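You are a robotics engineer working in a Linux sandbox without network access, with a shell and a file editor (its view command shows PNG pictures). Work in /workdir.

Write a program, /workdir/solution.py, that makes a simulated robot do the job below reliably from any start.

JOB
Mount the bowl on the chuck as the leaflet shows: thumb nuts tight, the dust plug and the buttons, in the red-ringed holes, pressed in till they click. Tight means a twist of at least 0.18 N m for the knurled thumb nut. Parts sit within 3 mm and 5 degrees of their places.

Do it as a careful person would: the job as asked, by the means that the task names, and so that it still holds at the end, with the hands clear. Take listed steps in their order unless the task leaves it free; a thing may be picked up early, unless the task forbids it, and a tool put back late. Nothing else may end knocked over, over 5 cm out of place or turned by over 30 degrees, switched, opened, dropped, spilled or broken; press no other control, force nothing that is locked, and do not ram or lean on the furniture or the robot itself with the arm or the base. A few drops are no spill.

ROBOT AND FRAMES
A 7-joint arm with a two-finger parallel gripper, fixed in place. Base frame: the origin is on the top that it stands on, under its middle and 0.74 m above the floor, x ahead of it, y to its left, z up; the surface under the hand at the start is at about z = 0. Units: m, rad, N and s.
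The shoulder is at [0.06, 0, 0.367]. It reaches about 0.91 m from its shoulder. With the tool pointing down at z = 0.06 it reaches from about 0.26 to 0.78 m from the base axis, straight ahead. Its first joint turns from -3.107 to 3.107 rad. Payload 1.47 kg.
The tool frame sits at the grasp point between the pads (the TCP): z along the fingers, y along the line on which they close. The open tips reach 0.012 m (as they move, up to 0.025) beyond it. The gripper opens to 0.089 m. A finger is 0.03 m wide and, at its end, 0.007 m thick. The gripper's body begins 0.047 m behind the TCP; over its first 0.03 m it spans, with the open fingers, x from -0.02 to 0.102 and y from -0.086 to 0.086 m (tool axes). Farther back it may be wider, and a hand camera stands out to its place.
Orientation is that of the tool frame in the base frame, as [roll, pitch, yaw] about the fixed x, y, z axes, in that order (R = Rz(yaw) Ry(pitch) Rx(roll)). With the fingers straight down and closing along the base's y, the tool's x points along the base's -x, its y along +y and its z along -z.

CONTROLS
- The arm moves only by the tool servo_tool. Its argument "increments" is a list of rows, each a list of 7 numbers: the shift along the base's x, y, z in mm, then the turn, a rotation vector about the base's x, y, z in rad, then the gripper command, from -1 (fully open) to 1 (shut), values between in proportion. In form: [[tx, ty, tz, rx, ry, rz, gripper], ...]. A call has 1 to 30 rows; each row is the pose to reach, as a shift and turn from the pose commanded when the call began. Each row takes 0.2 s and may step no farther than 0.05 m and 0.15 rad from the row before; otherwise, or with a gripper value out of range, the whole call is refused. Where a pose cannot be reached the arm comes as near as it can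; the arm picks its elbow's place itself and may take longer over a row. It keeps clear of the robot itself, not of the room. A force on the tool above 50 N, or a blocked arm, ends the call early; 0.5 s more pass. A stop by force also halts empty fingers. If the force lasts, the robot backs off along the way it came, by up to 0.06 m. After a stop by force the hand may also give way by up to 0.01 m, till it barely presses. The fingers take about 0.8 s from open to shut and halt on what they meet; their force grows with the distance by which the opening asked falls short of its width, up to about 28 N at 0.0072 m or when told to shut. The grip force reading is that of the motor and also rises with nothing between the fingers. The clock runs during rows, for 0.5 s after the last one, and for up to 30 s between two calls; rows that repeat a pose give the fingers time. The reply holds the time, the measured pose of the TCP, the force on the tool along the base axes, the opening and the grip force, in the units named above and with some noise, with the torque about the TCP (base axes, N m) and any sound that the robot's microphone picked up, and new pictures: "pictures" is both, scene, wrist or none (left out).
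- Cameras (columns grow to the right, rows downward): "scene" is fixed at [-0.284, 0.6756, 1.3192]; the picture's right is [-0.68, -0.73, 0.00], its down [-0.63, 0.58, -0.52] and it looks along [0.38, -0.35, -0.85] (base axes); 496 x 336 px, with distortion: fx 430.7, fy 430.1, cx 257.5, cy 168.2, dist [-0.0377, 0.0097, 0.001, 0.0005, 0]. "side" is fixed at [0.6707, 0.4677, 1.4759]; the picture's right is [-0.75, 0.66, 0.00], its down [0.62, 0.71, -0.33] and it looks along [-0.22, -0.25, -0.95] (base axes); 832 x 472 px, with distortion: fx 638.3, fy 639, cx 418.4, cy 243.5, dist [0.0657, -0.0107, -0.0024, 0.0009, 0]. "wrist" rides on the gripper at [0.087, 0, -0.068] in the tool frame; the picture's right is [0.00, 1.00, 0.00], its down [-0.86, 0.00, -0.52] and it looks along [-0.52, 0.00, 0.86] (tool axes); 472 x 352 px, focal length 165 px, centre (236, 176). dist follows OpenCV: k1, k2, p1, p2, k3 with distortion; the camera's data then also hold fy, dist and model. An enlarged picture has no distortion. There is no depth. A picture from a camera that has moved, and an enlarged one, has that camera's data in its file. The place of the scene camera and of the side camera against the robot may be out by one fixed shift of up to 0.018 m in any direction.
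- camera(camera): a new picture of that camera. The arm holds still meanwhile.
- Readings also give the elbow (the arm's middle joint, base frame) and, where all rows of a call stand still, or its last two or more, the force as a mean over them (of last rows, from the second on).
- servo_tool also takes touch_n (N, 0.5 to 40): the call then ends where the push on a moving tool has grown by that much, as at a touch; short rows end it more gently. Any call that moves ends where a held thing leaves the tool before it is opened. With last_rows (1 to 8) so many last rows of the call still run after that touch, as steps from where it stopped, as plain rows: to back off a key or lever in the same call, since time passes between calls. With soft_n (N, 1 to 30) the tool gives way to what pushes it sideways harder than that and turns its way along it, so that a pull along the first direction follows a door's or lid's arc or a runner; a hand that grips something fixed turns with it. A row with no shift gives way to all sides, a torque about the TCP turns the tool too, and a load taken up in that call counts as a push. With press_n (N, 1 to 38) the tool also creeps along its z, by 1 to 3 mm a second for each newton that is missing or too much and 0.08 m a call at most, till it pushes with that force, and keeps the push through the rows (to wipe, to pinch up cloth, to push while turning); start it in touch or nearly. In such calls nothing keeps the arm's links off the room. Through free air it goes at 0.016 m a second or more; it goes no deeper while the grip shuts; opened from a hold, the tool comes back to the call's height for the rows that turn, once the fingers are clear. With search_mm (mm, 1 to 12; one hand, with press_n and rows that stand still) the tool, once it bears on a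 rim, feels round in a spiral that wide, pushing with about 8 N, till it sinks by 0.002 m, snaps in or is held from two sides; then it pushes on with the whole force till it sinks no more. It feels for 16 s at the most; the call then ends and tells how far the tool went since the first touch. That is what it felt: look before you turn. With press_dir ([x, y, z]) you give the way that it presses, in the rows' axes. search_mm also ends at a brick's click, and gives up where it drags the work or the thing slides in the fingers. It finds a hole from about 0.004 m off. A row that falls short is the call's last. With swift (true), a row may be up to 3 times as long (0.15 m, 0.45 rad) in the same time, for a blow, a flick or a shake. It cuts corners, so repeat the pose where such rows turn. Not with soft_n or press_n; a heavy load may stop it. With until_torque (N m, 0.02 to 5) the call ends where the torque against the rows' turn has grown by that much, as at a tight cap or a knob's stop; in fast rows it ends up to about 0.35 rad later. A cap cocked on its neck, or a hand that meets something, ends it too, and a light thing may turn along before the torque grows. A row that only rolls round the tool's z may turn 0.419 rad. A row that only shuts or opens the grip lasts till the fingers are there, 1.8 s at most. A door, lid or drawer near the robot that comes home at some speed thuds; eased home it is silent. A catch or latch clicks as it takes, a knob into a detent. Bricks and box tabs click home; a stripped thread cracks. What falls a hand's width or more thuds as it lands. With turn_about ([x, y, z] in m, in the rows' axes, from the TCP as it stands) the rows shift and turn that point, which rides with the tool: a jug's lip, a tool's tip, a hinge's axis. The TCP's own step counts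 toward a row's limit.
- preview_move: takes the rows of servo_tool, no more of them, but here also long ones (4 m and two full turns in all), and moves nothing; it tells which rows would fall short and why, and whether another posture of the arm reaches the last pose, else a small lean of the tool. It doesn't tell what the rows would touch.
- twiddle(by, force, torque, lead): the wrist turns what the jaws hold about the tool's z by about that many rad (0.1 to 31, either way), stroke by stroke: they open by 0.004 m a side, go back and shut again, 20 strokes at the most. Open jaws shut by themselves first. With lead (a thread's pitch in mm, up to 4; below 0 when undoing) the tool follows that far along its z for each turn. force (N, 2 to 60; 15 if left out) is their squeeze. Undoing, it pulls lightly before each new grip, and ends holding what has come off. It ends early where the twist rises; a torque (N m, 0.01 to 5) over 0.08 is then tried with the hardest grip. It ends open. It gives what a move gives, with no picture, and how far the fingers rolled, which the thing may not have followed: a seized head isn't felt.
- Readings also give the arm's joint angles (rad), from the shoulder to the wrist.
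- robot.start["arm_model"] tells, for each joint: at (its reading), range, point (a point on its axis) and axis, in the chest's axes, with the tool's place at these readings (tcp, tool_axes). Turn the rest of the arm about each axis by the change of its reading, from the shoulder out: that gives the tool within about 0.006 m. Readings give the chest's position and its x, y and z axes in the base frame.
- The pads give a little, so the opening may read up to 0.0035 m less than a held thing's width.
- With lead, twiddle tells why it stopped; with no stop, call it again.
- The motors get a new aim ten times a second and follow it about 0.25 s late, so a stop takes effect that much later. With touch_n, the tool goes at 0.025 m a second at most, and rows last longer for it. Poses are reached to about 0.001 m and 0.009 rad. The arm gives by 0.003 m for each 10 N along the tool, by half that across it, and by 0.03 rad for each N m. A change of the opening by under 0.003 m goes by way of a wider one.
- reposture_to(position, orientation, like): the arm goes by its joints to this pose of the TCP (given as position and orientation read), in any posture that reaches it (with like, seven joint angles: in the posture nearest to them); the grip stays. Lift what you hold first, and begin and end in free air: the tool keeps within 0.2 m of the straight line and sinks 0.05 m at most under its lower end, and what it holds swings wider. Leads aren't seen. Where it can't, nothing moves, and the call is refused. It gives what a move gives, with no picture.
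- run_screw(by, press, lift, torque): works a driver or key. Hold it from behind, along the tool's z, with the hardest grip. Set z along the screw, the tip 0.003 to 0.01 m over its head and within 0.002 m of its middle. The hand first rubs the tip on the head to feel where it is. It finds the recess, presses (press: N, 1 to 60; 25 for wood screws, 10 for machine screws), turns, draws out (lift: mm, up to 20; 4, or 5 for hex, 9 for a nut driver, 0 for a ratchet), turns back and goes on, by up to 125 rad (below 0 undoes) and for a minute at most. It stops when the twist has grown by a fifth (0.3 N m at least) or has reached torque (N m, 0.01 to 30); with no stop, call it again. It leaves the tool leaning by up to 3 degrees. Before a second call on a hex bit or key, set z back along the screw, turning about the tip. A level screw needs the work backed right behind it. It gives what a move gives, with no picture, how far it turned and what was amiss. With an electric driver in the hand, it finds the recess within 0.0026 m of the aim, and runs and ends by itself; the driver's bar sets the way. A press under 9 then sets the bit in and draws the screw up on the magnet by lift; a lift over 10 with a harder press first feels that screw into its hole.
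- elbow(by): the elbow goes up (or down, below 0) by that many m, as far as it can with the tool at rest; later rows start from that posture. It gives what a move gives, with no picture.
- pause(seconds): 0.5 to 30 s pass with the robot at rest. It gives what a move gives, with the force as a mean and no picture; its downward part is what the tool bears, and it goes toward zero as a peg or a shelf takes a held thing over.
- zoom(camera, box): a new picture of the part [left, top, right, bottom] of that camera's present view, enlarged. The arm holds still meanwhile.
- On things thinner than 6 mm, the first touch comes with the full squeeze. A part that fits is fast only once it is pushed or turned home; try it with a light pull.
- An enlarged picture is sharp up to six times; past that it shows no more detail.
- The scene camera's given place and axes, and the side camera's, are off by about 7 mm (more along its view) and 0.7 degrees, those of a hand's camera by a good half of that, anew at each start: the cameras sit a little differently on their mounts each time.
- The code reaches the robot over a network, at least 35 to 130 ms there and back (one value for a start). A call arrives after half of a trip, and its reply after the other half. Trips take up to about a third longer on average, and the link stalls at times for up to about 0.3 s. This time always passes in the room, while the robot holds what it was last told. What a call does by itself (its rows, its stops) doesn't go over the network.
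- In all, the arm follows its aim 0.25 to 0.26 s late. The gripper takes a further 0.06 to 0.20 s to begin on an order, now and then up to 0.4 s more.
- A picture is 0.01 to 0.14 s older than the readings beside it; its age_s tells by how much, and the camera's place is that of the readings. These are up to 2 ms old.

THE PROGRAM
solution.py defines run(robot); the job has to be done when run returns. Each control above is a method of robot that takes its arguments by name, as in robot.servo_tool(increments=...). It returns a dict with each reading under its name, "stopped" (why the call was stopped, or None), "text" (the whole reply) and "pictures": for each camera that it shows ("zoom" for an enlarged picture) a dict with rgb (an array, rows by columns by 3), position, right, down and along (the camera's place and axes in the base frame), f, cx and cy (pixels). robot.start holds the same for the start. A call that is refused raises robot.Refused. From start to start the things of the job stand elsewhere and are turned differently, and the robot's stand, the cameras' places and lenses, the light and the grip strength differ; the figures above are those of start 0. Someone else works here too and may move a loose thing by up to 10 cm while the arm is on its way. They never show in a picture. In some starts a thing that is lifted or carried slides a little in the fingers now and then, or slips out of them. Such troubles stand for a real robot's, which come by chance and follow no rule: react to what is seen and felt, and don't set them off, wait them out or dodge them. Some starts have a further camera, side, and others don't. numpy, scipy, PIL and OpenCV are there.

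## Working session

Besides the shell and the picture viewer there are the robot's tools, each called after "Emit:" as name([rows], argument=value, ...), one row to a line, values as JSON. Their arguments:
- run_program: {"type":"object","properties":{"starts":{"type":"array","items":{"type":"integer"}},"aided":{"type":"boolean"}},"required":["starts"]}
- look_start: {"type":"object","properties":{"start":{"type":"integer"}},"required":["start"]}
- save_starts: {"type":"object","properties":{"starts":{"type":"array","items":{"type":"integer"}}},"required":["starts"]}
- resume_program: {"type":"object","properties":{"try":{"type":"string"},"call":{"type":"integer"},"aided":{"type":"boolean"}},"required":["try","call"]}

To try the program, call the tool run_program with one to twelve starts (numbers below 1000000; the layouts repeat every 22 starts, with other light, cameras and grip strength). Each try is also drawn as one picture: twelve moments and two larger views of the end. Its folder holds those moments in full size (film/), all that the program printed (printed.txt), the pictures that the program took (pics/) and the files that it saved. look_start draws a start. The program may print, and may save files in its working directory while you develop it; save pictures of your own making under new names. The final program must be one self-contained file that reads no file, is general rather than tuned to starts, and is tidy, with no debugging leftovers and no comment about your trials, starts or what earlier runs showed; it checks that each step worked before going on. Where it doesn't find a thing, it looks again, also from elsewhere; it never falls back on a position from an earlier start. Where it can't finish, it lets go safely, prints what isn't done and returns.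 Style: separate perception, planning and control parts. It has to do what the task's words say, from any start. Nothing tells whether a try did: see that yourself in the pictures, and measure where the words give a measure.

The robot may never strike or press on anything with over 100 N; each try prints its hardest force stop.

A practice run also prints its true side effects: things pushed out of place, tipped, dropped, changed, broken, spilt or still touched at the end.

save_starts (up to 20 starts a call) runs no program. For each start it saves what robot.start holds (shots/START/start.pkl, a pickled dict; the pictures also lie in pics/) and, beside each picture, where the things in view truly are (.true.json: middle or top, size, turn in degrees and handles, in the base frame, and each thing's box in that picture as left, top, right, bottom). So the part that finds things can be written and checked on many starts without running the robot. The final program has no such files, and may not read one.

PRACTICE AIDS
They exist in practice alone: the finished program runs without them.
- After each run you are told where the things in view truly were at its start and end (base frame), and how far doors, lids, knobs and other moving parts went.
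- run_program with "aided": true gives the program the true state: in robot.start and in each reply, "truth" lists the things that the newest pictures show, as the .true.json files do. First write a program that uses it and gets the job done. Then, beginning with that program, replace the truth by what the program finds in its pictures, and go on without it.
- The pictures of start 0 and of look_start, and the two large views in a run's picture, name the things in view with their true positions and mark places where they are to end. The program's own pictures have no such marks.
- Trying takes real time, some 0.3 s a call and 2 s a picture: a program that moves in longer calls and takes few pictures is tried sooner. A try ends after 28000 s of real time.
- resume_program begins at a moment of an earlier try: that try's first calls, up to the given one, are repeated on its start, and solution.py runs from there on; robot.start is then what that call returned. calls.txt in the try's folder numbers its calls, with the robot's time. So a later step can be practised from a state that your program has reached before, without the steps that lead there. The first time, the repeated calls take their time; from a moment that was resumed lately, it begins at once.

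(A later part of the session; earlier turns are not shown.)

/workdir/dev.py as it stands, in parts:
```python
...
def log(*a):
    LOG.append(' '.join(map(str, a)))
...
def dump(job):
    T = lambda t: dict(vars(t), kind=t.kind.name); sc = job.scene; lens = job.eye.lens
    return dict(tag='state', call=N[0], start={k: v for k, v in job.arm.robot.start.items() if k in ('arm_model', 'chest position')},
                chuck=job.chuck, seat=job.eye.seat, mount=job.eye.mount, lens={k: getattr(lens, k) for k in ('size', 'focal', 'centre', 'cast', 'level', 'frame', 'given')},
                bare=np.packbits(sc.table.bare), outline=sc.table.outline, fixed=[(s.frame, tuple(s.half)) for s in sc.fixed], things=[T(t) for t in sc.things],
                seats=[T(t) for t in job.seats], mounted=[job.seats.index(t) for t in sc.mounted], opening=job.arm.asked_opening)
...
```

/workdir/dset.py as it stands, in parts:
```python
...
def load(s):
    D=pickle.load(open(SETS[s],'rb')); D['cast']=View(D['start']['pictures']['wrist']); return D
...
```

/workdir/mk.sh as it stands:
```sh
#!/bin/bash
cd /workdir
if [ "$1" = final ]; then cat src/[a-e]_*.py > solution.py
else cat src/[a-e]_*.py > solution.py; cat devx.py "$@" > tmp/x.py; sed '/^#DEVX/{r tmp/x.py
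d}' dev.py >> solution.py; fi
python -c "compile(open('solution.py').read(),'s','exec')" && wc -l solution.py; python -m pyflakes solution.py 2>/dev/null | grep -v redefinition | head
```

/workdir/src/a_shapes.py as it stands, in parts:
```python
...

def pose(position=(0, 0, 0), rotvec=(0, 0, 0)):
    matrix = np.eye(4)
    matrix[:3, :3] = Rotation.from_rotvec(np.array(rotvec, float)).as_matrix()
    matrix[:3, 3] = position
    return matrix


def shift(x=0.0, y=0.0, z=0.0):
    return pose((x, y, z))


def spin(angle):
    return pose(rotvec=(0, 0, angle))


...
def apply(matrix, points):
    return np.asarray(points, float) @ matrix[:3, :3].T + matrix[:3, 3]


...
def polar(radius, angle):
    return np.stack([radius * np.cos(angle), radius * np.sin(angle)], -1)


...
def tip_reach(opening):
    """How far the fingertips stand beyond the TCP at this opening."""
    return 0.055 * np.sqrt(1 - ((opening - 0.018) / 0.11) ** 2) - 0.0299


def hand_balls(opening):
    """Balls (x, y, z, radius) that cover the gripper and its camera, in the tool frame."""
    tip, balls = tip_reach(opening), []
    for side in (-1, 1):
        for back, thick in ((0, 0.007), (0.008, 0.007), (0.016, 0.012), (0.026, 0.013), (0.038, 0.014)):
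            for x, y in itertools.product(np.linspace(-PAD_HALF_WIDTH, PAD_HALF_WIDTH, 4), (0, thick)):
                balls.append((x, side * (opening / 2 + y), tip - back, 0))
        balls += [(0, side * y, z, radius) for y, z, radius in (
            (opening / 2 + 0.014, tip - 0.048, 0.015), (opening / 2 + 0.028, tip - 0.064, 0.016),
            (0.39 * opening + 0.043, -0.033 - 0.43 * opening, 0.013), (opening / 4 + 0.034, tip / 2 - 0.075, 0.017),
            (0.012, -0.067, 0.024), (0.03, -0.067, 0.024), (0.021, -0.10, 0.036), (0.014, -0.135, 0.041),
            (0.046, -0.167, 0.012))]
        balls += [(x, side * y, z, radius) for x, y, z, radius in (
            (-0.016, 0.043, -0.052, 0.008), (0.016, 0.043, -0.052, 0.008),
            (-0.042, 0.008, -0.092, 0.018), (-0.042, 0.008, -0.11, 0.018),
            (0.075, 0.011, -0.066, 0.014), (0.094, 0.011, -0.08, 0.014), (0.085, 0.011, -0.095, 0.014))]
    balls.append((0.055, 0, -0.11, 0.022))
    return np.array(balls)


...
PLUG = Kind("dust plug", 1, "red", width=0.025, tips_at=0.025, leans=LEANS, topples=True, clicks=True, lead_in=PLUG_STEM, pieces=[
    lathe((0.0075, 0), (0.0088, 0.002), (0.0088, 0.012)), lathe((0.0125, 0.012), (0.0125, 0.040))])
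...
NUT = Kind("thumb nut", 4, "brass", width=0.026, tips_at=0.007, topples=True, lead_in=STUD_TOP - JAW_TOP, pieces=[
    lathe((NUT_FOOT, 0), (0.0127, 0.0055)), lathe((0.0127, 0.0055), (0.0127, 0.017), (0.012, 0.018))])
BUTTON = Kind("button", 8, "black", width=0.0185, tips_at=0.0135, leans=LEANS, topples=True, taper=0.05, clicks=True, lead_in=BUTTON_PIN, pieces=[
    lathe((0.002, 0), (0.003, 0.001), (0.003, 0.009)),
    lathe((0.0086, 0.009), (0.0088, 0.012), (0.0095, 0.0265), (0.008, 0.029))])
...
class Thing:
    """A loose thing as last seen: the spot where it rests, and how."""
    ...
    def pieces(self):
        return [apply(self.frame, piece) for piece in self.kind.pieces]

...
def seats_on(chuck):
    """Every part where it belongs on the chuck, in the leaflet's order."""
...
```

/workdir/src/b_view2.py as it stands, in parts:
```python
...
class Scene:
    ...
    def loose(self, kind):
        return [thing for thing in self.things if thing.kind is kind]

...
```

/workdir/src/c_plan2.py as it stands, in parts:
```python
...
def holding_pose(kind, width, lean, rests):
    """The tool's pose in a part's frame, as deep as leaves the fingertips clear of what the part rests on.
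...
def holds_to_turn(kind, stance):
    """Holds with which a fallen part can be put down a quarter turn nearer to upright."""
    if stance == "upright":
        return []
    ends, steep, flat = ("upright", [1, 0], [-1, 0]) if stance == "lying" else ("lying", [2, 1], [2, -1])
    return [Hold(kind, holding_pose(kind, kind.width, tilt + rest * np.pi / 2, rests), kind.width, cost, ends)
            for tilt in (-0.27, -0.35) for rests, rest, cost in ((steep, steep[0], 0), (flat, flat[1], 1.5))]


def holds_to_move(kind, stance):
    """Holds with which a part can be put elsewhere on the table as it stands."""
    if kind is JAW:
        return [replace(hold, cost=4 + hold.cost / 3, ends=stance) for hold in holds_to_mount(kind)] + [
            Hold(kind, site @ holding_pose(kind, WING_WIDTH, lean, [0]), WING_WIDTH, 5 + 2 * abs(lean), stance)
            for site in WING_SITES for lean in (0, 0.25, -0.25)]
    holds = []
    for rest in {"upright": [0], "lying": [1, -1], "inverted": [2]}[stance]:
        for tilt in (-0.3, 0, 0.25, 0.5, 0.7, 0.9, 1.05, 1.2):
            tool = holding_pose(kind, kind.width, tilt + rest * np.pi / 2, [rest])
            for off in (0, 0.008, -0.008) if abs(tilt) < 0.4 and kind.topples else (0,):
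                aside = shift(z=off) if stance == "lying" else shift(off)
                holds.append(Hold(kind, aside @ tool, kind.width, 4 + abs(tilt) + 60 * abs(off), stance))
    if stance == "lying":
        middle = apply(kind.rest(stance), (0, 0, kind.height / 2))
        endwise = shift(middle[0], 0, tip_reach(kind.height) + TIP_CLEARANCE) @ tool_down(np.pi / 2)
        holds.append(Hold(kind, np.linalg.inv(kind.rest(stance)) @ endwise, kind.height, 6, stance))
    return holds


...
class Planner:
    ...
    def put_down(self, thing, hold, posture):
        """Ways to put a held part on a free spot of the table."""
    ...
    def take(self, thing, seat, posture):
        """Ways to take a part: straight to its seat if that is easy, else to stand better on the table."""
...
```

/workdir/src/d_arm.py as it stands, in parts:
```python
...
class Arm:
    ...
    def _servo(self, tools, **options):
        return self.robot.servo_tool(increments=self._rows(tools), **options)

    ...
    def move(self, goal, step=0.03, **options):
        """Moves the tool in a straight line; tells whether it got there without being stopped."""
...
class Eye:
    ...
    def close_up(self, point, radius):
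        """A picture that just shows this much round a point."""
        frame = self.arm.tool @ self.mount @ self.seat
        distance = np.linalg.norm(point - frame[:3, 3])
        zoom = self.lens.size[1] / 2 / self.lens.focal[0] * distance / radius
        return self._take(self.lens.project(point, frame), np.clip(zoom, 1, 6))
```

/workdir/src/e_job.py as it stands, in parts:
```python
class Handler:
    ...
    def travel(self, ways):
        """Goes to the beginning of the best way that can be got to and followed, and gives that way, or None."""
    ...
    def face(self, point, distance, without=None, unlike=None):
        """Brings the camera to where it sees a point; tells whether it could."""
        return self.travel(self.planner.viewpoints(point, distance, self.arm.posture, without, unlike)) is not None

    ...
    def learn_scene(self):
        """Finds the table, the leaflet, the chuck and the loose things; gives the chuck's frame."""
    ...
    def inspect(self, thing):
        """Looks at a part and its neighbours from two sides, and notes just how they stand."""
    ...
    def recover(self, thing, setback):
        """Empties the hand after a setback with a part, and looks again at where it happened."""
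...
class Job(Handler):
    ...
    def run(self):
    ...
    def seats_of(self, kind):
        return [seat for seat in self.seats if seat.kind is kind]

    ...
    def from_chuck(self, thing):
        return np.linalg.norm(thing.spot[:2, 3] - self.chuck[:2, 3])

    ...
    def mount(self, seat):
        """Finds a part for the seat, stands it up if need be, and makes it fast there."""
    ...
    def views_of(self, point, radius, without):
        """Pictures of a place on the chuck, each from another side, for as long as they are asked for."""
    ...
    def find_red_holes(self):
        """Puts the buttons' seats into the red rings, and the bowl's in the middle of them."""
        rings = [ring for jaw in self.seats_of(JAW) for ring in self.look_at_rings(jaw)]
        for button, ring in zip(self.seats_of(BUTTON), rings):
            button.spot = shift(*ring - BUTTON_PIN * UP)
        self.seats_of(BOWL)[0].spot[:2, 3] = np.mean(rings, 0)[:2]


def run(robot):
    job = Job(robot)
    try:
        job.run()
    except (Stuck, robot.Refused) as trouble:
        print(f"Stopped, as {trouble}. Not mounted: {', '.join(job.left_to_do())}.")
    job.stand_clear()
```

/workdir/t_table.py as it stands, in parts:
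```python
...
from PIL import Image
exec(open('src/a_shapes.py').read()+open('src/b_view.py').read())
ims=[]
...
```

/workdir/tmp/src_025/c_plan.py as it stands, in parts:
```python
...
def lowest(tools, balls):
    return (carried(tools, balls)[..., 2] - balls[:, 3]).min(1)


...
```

```bash
cd /workdir && python - <<'E'
p='src/a_shapes.py'; s=open(p).read()
s=s.replace("(-0.042, 0.008, -0.092, 0.018), (-0.042, 0.008, -0.11, 0.018),","(-0.051, 0.013, -0.087, 0.007), (-0.051, 0.013, -0.115, 0.007), (-0.038, 0.005, -0.10, 0.02),")
open(p,'w').write(s)
E
cat > t34.py <<'E'
from dset import *
for kind in (BUTTON,NUT,PLUG):
  for stance,(steep,flat) in (('lying',([1,0],[-1,0])),('inverted',([2,1],[2,-1]))):
    for rests,rest in ((steep,steep[0]),(flat,flat[1])):
      for tilt in (-.27,-.35,-.42,-.5,-.6):
        T=holding_pose(kind,kind.width,tilt+rest*np.pi/2,rests); hb=hand_balls(kind.width+.007); out=[]
        for r in rests:
            F={0:kind.rest('upright'),2:kind.rest('inverted'),1:kind.rest('lying'),-1:kind.rest('lying')@spin(np.pi)}[r]
            G=F@T; out.append('tilt %5.2f low %5.1f tips %4.1f'%(np.arccos(-G[2,2])*np.sign(G[2,0]),1e3*lowest(G[None],hb[hb[:,3]>0])[0],1e3*lowest(G[None],hb[hb[:,3]==0])[0]))
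        z=np.linspace(kind.pieces[-1][:,2].min(),kind.pieces[-1][:,2].max(),100); P=apply(np.linalg.inv(T),np.c_[0*z,0*z,z])
        depth=np.minimum(.015-np.abs(P[:,0]),tip_reach(kind.width)-P[:,2]); on=depth>0
        print(kind.name[:6],stance[:5],rests,tilt,' | '.join(out),'contact %.1f..%.1f depth %.1f'%(1e3*z[on].min(),1e3*z[on].max(),1e3*depth.max()) if on.any() else 'none')
E
python t34.py; grep -h "way: ends \(lying\|upright\)" runs/02[5-7]_*/log.txt | awk '{print $3,$7}' | sort | uniq -c
```

```text
button lying [1, 0] -0.27 tilt -0.22 low  38.0 tips  2.9 | tilt  1.30 low  -9.3 tips  2.5 contact 9.0..29.0 depth 5.7
button lying [1, 0] -0.35 tilt -0.30 low  38.1 tips  2.9 | tilt  1.22 low   0.1 tips  2.5 contact 11.6..29.0 depth 5.4
button lying [1, 0] -0.42 tilt -0.37 low  38.0 tips  2.8 | tilt  1.15 low   8.3 tips  2.6 contact 14.3..29.0 depth 5.3
button lying [1, 0] -0.5 tilt -0.45 low  37.5 tips  2.8 | tilt  1.07 low  17.7 tips  2.6 contact 16.1..29.0 depth 5.2
button lying [1, 0] -0.6 tilt -0.55 low  34.9 tips  2.7 | tilt  0.97 low  27.1 tips  2.6 contact 17.1..29.0 depth 5.0
button lying [-1, 0] -0.27 tilt  1.25 low  -4.2 tips  1.8 | tilt -0.27 low  37.9 tips  2.6 contact 9.0..29.0 depth 5.7
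button lying [-1, 0] -0.35 tilt  1.17 low   5.3 tips  1.9 | tilt -0.35 low  37.9 tips  2.6 contact 10.4..29.0 depth 5.4
button lying [-1, 0] -0.42 tilt  1.10 low  13.6 tips  2.0 | tilt -0.42 low  37.6 tips  2.6 contact 11.6..29.0 depth 5.3
button lying [-1, 0] -0.5 tilt  1.02 low  22.9 tips  2.1 | tilt -0.50 low  36.9 tips  2.6 contact 13.2..29.0 depth 5.1
button lying [-1, 0] -0.6 tilt  0.92 low  28.2 tips  2.2 | tilt -0.60 low  29.8 tips  2.6 contact 14.7..29.0 depth 5.0
button inver [2, 1] -0.27 tilt -0.27 low  37.9 tips  2.6 | tilt  1.35 low -15.5 tips  2.2 contact 9.0..20.3 depth 5.7
button inver [2, 1] -0.35 tilt -0.35 low  37.9 tips  2.6 | tilt  1.27 low  -6.3 tips  2.0 contact 9.0..18.7 depth 5.4
button inver [2, 1] -0.42 tilt -0.42 low  37.6 tips  2.6 | tilt  1.20 low   1.9 tips  2.0 contact 9.0..17.3 depth 5.3
button inver [2, 1] -0.5 tilt -0.50 low  36.9 tips  2.6 | tilt  1.12 low  11.1 tips  1.9 contact 9.0..15.9 depth 5.1
button inver [2, 1] -0.6 tilt -0.60 low  29.8 tips  2.6 | tilt  1.02 low  22.6 tips  1.7 contact 9.0..14.3 depth 4.4
button inver [2, -1] -0.27 tilt  1.30 low  -9.3 tips  2.5 | tilt -0.32 low  36.5 tips  1.2 contact 9.0..22.7 depth 3.7
button inver [2, -1] -0.35 tilt  1.22 low   0.1 tips  2.5 | tilt -0.40 low  36.3 tips  1.2 contact 9.0..17.5 depth 2.9
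button inver [2, -1] -0.42 tilt  1.15 low   8.3 tips  2.6 | tilt -0.47 low  35.9 tips  1.3 contact 9.0..14.7 depth 2.4
button inver [2, -1] -0.5 tilt  1.07 low  17.7 tips  2.6 | tilt -0.55 low  33.5 tips  1.3 contact 9.0..12.8 depth 1.9
button inver [2, -1] -0.6 tilt  0.97 low  27.1 tips  2.6 | tilt -0.65 low  23.1 tips  1.4 contact 9.0..11.8 depth 1.7
thumb  lying [1, 0] -0.27 tilt -0.27 low  38.1 tips  2.9 | tilt  1.30 low  -9.3 tips  2.6 contact 5.5..18.0 depth 6.3
thumb  lying [1, 0] -0.35 tilt -0.35 low  38.1 tips  2.8 | tilt  1.22 low   0.1 tips  2.6 contact 5.5..18.0 depth 5.2
thumb  lying [1, 0] -0.42 tilt -0.42 low  37.8 tips  2.8 | tilt  1.15 low   8.3 tips  2.7 contact 7.1..18.0 depth 4.5
thumb  lying [1, 0] -0.5 tilt -0.50 low  37.1 tips  2.8 | tilt  1.07 low  17.6 tips  2.7 contact 10.2..18.0 depth 3.8
thumb  lying [1, 0] -0.6 tilt -0.60 low  29.7 tips  2.8 | tilt  0.97 low  27.2 tips  2.7 contact 12.4..18.0 depth 3.2
thumb  lying [-1, 0] -0.27 tilt  1.30 low  -9.3 tips  2.6 | tilt -0.27 low  38.1 tips  2.9 contact 7.8..18.0 depth 8.3
thumb  lying [-1, 0] -0.35 tilt  1.22 low   0.1 tips  2.6 | tilt -0.35 low  38.1 tips  2.8 contact 9.2..18.0 depth 7.9
thumb  lying [-1, 0] -0.42 tilt  1.15 low   8.3 tips  2.7 | tilt -0.42 low  37.8 tips  2.8 contact 10.3..18.0 depth 7.1
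thumb  lying [-1, 0] -0.5 tilt  1.07 low  17.6 tips  2.7 | tilt -0.50 low  37.1 tips  2.8 contact 11.4..18.0 depth 5.9
thumb  lying [-1, 0] -0.6 tilt  0.97 low  27.2 tips  2.7 | tilt -0.60 low  29.7 tips  2.8 contact 12.6..18.0 depth 4.6
thumb  inver [2, 1] -0.27 tilt -0.27 low  38.1 tips  2.9 | tilt  1.30 low  -9.3 tips  2.6 contact 5.5..10.3 depth 4.6
thumb  inver [2, 1] -0.35 tilt -0.35 low  38.1 tips  2.8 | tilt  1.22 low   0.1 tips  2.6 contact 5.5..8.9 depth 3.2
thumb  inver [2, 1] -0.42 tilt -0.42 low  37.8 tips  2.8 | tilt  1.15 low   8.3 tips  2.7 contact 5.5..7.8 depth 2.1
thumb  inver [2, 1] -0.5 tilt -0.50 low  37.1 tips  2.8 | tilt  1.07 low  17.6 tips  2.7 contact 5.5..6.6 depth 1.0
thumb  inver [2, 1] -0.6 tilt -0.60 low  29.7 tips  2.8 | tilt  0.97 low  27.2 tips  2.7 contact 5.5..5.5 depth 0.0
thumb  inver [2, -1] -0.27 tilt  1.30 low  -9.3 tips  2.6 | tilt -0.27 low  38.1 tips  2.9 contact 5.5..14.8 depth 4.8
thumb  inver [2, -1] -0.35 tilt  1.22 low   0.1 tips  2.6 | tilt -0.35 low  38.1 tips  2.8 contact 5.5..15.2 depth 3.3
thumb  inver [2, -1] -0.42 tilt  1.15 low   8.3 tips  2.7 | tilt -0.42 low  37.8 tips  2.8 contact 5.5..10.9 depth 2.2
thumb  inver [2, -1] -0.5 tilt  1.07 low  17.6 tips  2.7 | tilt -0.50 low  37.1 tips  2.8 contact 5.5..7.8 depth 1.1
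thumb  inver [2, -1] -0.6 tilt  0.97 low  27.2 tips  2.7 | tilt -0.60 low  29.7 tips  2.8 contact 5.5..5.6 depth 0.1
dust p lying [1, 0] -0.27 tilt -0.27 low  38.1 tips  2.8 | tilt  1.30 low  -9.3 tips  2.6 contact 12.0..34.1 depth 8.1
dust p lying [1, 0] -0.35 tilt -0.35 low  38.0 tips  2.8 | tilt  1.22 low   0.1 tips  2.6 contact 12.0..34.1 depth 7.7
dust p lying [1, 0] -0.42 tilt -0.42 low  37.8 tips  2.8 | tilt  1.15 low   8.3 tips  2.6 contact 12.0..34.3 depth 7.5
dust p lying [1, 0] -0.5 tilt -0.50 low  37.1 tips  2.8 | tilt  1.07 low  17.6 tips  2.7 contact 12.0..34.1 depth 7.4
dust p lying [1, 0] -0.6 tilt -0.60 low  29.7 tips  2.8 | tilt  0.97 low  27.2 tips  2.7 contact 12.8..34.1 depth 7.1
dust p lying [-1, 0] -0.27 tilt  1.30 low  -9.3 tips  2.6 | tilt -0.27 low  38.1 tips  2.8 contact 12.0..40.0 depth 8.1
dust p lying [-1, 0] -0.35 tilt  1.22 low   0.1 tips  2.6 | tilt -0.35 low  38.0 tips  2.8 contact 12.0..40.0 depth 7.7
dust p lying [-1, 0] -0.42 tilt  1.15 low   8.3 tips  2.6 | tilt -0.42 low  37.8 tips  2.8 contact 12.0..36.9 depth 7.5
dust p lying [-1, 0] -0.5 tilt  1.07 low  17.6 tips  2.7 | tilt -0.50 low  37.1 tips  2.8 contact 12.0..34.9 depth 7.3
dust p lying [-1, 0] -0.6 tilt  0.97 low  27.2 tips  2.7 | tilt -0.60 low  29.7 tips  2.8 contact 12.8..33.8 depth 7.2
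dust p inver [2, 1] -0.27 tilt -0.27 low  38.1 tips  2.8 | tilt  1.30 low  -9.3 tips  2.6 contact 12.0..32.1 depth 8.1
dust p inver [2, 1] -0.35 tilt -0.35 low  38.0 tips  2.8 | tilt  1.22 low   0.1 tips  2.6 contact 12.0..30.7 depth 7.8
dust p inver [2, 1] -0.42 tilt -0.42 low  37.8 tips  2.8 | tilt  1.15 low   8.3 tips  2.6 contact 12.0..29.5 depth 7.5
dust p inver [2, 1] -0.5 tilt -0.50 low  37.1 tips  2.8 | tilt  1.07 low  17.6 tips  2.7 contact 12.0..28.4 depth 7.4
dust p inver [2, 1] -0.6 tilt -0.60 low  29.7 tips  2.8 | tilt  0.97 low  27.2 tips  2.7 contact 12.0..27.3 depth 7.1
dust p inver [2, -1] -0.27 tilt  1.30 low  -9.3 tips  2.6 | tilt -0.27 low  38.1 tips  2.8 contact 12.0..36.9 depth 8.1
dust p inver [2, -1] -0.35 tilt  1.22 low   0.1 tips  2.6 | tilt -0.35 low  38.0 tips  2.8 contact 12.0..36.6 depth 7.8
dust p inver [2, -1] -0.42 tilt  1.15 low   8.3 tips  2.6 | tilt -0.42 low  37.8 tips  2.8 contact 12.0..32.4 depth 7.6
dust p inver [2, -1] -0.5 tilt  1.07 low  17.6 tips  2.7 | tilt -0.50 low  37.1 tips  2.8 contact 12.0..29.3 depth 7.3
dust p inver [2, -1] -0.6 tilt  0.97 low  27.2 tips  2.7 | tilt -0.60 low  29.7 tips  2.8 contact 12.0..27.3 depth 7.1
     28 lying -0.27
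      2 lying 0.00
      1 lying 0.05
      2 lying 0.70
     16 lying 1.30
      2 lying 1.31
      9 lying 1.35
     48 upright -0.00
      3 upright -0.01
      4 upright -0.20
     35 upright -0.22
     47 upright -0.27
     23 upright -0.30
      2 upright -0.35
     57 upright 0.00
      2 upright 0.04
      7 upright 0.25
      1 upright 0.26
      2 upright 0.50
     17 upright 1.20
      4 upright 1.22
      2 upright 1.29
     65 upright 1.30
      2 upright 1.31
```

```bash
cd /workdir && for r in runs/027_start{5,8,10}; do grep -A5 -h "way: ends \(lying\|upright\).*tilt 1.[23]" $r/log.txt | grep -v zoom | sed "s/servo_tool //; s/ M \[[^]]*\]//" | cut -c1-150 | head -21; echo; done
```

```text
   way: ends upright cost 1.0 tilt 1.22 open 16 goal [ 0.0793 -0.4476  0.0254]
345 1181s (3, [-0.0, -0.0, -60.5], 1.0, {'touch_n': 4}) -> [0.0798, -0.4485, 0.0657] F [-1.1, 0.4, 0.0] w 18.3 g28  
346 1184s (7, [0.0, 0.0, -34.0], 1.0, {'touch_n': 3}) -> [0.0795, -0.4474, 0.032] F [0.4, 0.4, 0.1] w 18.3 g28  
347 1187s (23, [0.0, 0.0, -11.0], 1.0, {'touch_n': 1.5}) -> [0.0793, -0.4476, 0.0256] F [0.4, -0.7, 1.0] w 18.3 g28 stopped in row 15: the force on th
348 1188s (1, [0.0, 0.0, 0.0], 0.22, {}) -> [0.0793, -0.4476, 0.0256] F [0.21, 0.35, 0.03] w 34.6 g0  
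349 1190s (5, [-0.0, 0.0, 39.8], 0.22, {}) -> [0.0791, -0.4473, 0.0652] F [-0.2, -0.3, 0.0] w 34.6 g0  
--
   way: ends upright cost 1.3 tilt 1.30 open 16 goal [ 0.0797 -0.4473  0.0242]
493 1433s (3, [-0.0, -0.0, -60.5], 1.0, {'touch_n': 4}) -> [0.0787, -0.4468, 0.0648] F [0.4, 0.0, 0.0] w 18.8 g28  
494 1436s (7, [0.0, 0.0, -34.0], 1.0, {'touch_n': 3}) -> [0.0796, -0.4475, 0.0308] F [-0.6, 0.7, 0.2] w 18.8 g28 stopped in row 7: the force on the to
495 1437s (1, [0.0, 0.0, 0.0], 0.22, {}) -> [0.0796, -0.4475, 0.0309] F [-0.12, 0.33, 0.07] w 34.5 g0  
496 1438s (5, [0.1, 0.2, 33.4], 0.22, {}) -> [0.08, -0.4479, 0.0638] F [0.3, -0.2, -0.2] w 34.5 g0  
497 1439s (2, [0.0, 0.0, 56.9], 0.22, {}) -> [0.0812, -0.4464, 0.1204] F [0.7, -0.4, -0.8] w 34.5 g0  

   way: ends lying cost 3.2 tilt 1.35 open 16 goal [-0.001   0.4409  0.0229]
81 115s (3, [-0.0, 0.0, -60.5], 1.0, {'touch_n': 4}) -> [-0.0016, 0.4419, 0.0614] F [0.1, -0.6, -0.9] w 17.9 g28  
82 117s (7, [0.0, 0.0, -34.0], 1.0, {'touch_n': 3}) -> [-0.0016, 0.441, 0.036] F [0.2, 0.1, 0.1] w 17.9 g28 stopped in row 7: the force on the tool ch
83 118s (1, [0.0, 0.0, 0.0], 0.22, {}) -> [-0.0015, 0.4409, 0.036] F [0.05, -0.03, 0.22] w 34.8 g0  
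84 119s (4, [0.6, -0.1, 26.9], 0.22, {}) -> [0.0005, 0.4409, 0.0622] F [-0.9, -0.3, -0.4] w 34.8 g0  
85 120s (2, [0.0, 0.0, 57.1], 0.22, {}) -> [0.0006, 0.4406, 0.1196] F [-0.4, 0.5, -0.1] w 34.8 g0  
--
   way: ends upright cost 1.3 tilt 1.30 open 16 goal [ 0.4207 -0.2936  0.0234]
500 1704s (3, [0.0, -0.0, -60.5], 1.0, {'touch_n': 4}) -> [0.4207, -0.2936, 0.0629] F [-0.5, 0.6, -0.5] w 18.9 g28  
501 1706s (7, [0.0, 0.0, -34.0], 1.0, {'touch_n': 3}) -> [0.4218, -0.2933, 0.0304] F [0.3, 0.3, 1.2] w 18.9 g28 stopped in row 7: the force on the too
502 1707s (1, [0.0, 0.0, 0.0], 0.22, {}) -> [0.4209, -0.2929, 0.031] F [-0.07, 0.02, 0.34] w 34.4 g0  
503 1709s (5, [-1.1, -0.3, 33.0], 0.22, {}) -> [0.4191, -0.2935, 0.0631] F [0.5, 0.5, -1.2] w 34.4 g0  
504 1710s (2, [0.0, 0.0, 57.7], 0.22, {}) -> [0.4189, -0.2935, 0.1204] F [0.0, -0.2, 0.2] w 34.4 g0  
--
   way: ends upright cost 1.3 tilt 1.30 open 16 goal [0.041  0.4415 0.0237]
577 1843s (3, [0.0, 0.0, -60.5], 1.0, {'touch_n': 4}) -> [0.0405, 0.4425, 0.0642] F [0.1, 0.4, 0.0] w 18.7 g28  
578 1846s (7, [0.0, 0.0, -34.0], 1.0, {'touch_n': 3}) -> [0.0414, 0.4413, 0.0313] F [-0.4, -0.5, 2.0] w 18.7 g28 stopped in row 7: the force on the to
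579 1847s (1, [0.0, 0.0, 0.0], 0.22, {}) -> [0.0414, 0.4412, 0.0313] F [0.1, -0.07, 0.19] w 34.0 g0  
580 1848s (5, [-0.4, 0.2, 32.4], 0.22, {}) -> [0.0405, 0.4414, 0.0645] F [-0.3, 0.8, -0.1] w 34.0 g0  
581 1849s (2, [0.0, 0.0, 57.2], 0.22, {}) -> [0.041, 0.4407, 0.1212] F [-0.1, 0.2, 1.0] w 34.0 g0  

   way: ends lying cost 2.3 tilt 1.35 open 16 goal [0.0182 0.4624 0.0211]
451 1464s (3, [-0.0, 0.0, -60.5], 1.0, {'touch_n': 4}) -> [0.0175, 0.4628, 0.0604] F [-0.7, -0.5, -0.9] w 18.0 g28  
452 1466s (7, [0.0, 0.0, -34.0], 1.0, {'touch_n': 3}) -> [0.0175, 0.4634, 0.0353] F [-0.5, 0.3, 0.4] w 18.0 g28 stopped in row 7: the force on the too
453 1467s (1, [0.0, 0.0, 0.0], 0.22, {}) -> [0.0175, 0.4634, 0.0352] F [0.15, -0.14, 0.24] w 34.9 g0  
454 1468s (4, [0.7, -1.0, 25.8], 0.22, {}) -> [0.0191, 0.4613, 0.0609] F [0.0, -0.4, 0.6] w 34.9 g0  
455 1469s (2, [0.0, 0.0, 59.0], 0.22, {}) -> [0.0185, 0.4598, 0.1216] F [0.0, -0.3, -0.8] w 34.9 g0  
--
   way: ends lying cost 5.7 tilt 1.35 open 16 goal [0.0436 0.4664 0.0212]
498 1537s (3, [-0.0, 0.0, -60.5], 1.0, {'touch_n': 4}) -> [0.0438, 0.4666, 0.0626] F [-0.2, 0.3, 0.1] w 17.8 g28  
499 1539s (7, [0.0, 0.0, -34.0], 1.0, {'touch_n': 3}) -> [0.0437, 0.4661, 0.0356] F [1.0, -1.2, 2.2] w 17.8 g28 stopped in row 7: the force on the too
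500 1540s (1, [0.0, 0.0, 0.0], 0.22, {}) -> [0.0438, 0.466, 0.0356] F [0.08, -0.07, 0.21] w 34.6 g0  
501 1542s (4, [-0.1, 0.3, 25.6], 0.22, {}) -> [0.0436, 0.4662, 0.0619] F [1.0, -0.2, 0.0] w 34.6 g0  
502 1543s (2, [0.0, 0.0, 58.8], 0.22, {}) -> [0.0432, 0.4646, 0.1197] F [-0.6, 0.1, 0.3] w 34.6 g0  
--
   way: ends upright cost 3.5 tilt 1.30 open 16 goal [0.0452 0.4653 0.0234]
523 1577s (3, [-0.0, 0.0, -60.5], 1.0, {'touch_n': 4}) -> [0.044, 0.4656, 0.0631] F [-0.4, 1.4, 0.1] w 18.8 g28  
524 1580s (7, [0.0, 0.0, -34.0], 1.0, {'touch_n': 3}) -> [0.0457, 0.4659, 0.031] F [0.3, 0.0, 0.3] w 18.8 g28 stopped in row 7: the force on the tool 
525 1581s (1, [0.0, 0.0, 0.0], 0.22, {}) -> [0.0453, 0.4658, 0.0308] F [0.14, -0.02, -0.04] w 34.4 g0  
526 1582s (5, [-0.5, -0.6, 32.4], 0.22, {}) -> [0.0445, 0.4639, 0.0632] F [0.7, 0.7, 0.8] w 34.4 g0  
527 1584s (2, [0.0, 0.0, 57.7], 0.22, {}) -> [0.0454, 0.4644, 0.1221] F [-0.3, -0.9, -1.0] w 34.4 g0  
--
```

```bash
cd /workdir && sed -i 's/for tilt in (-0.27, -0.35) for rests/for tilt in (-0.4, -0.47) for rests/; s/(-0.3, 0, 0.25, 0.5, 0.7, 0.9, 1.05, 1.2)/(-0.3, 0, 0.25, 0.5, 0.7, 0.9, 1.05, 1.15)/' src/c_plan2.py && python - <<'E'
import pickle,glob
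for s in (0,6,11,12,16,1,3,5,8,9,13):
    try: print(s,pickle.load(open(f'shots/{s}/start.pkl','rb'))['position'])
    except Exception as e: print(s,e)
E
cat > devdrop2.py <<'E'

DROPS = [DROPPOS]
def ring(job):
    views = []
    for angle in np.radians(np.arange(22.5, 360, 45)):
        point = apply(job.chuck, (*polar(0.085, angle), 0.035))
        if job.face(point, 0.2): views.append(job.eye.close_up(point, 0.11))
    views += job.views_of(apply(job.chuck, (0, 0, 0.125)), 0.14, None)
    DATA.append(dict(dump(job), tag='ring', recs=[v.rec for v in views]))
def drop(job, kind, rng):
    arm = job.arm
    for _ in range(6):
        L = [t for t in job.scene.loose(kind) if job.from_chuck(t) > .135]
        if not L: return
        thing = min(L, key=lambda t: (t.failures, t.stance != 'upright', job.from_chuck(t)))
        try:
            job.inspect(thing); job.take(thing, job.seats_of(kind)[0])
            if job.hold.ends != 'seated': job.put_down(); continue
            seat = job.seats_of(kind)[rng.integers(kind.count)]
            off = polar(rng.uniform(0, .1), rng.uniform(0, 6.28))
            way = job.travel(job.planner.seat(Thing(kind, shift(*off, 0.03) @ seat.spot), [job.hold], arm.posture))
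            if way is None: job.put_down(); continue
            a = arm.aim; arm.asked_opening = .05; arm.move(shift(*-off * rng.uniform(0, .8)) @ a, .02); job.hold = None
            r = arm.robot.pause(seconds=2); log('   dropped', kind.name, apply(np.linalg.inv(job.chuck), a[:3, 3]))
            return
        except Setback as e: job.recover(thing, e)
def main(job):
    if min(np.abs(job.arm.tool[:3, 3] - p).max() for p in DROPS) > .002: return job.run()
    job.chuck = job.learn_scene(); job.seats = seats_on(job.chuck); rng = np.random.default_rng(int(1e4 * abs(job.chuck[1, 3])))
    for seat in job.seats[:5]: job.mount(seat)
    job.find_red_holes(); job.mount(job.seats_of(NUT)[0])
    for seat in job.seats_of(BUTTON)[:5:2]: job.mount(seat)
    ring(job)
    for kinds in ((NUT, BUTTON), (NUT, BUTTON, BUTTON), (NUT, BUTTON, BUTTON)):
        for kind in kinds: drop(job, kind, rng)
        ring(job)
E
python - <<'E'
import pickle
P=[pickle.load(open(f'/workdir/shots/{s}/start.pkl','rb'))['position'] for s in (1,3,9,13,15)]
s=open('/workdir/devdrop2.py').read().replace('[DROPPOS]',str([list(map(float,p)) for p in P])); open('/workdir/devdrop2.py','w').write(s); print(P)
E
./mk.sh devdrop2.py
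```

```text
0 [0.4473, 0.1192, 0.3131]
6 [0.4617, 0.0313, 0.2994]
11 [0.4021, 0.086, 0.3712]
12 [0.4697, 0.254, 0.3904]
16 [0.4588, -0.0618, 0.332]
1 [0.5019, 0.0157, 0.3492]
3 [0.4127, -0.2095, 0.378]
5 [0.4593, 0.0583, 0.2872]
8 [0.4536, -0.2052, 0.3197]
9 [0.4573, -0.0729, 0.3736]
13 [0.4483, 0.1145, 0.2938]
[[0.5019, 0.0157, 0.3492], [0.4127, -0.2095, 0.378], [0.4573, -0.0729, 0.3736], [0.4483, 0.1145, 0.2938], [0.455, 0.0847, 0.2988]]
2117 solution.py
```

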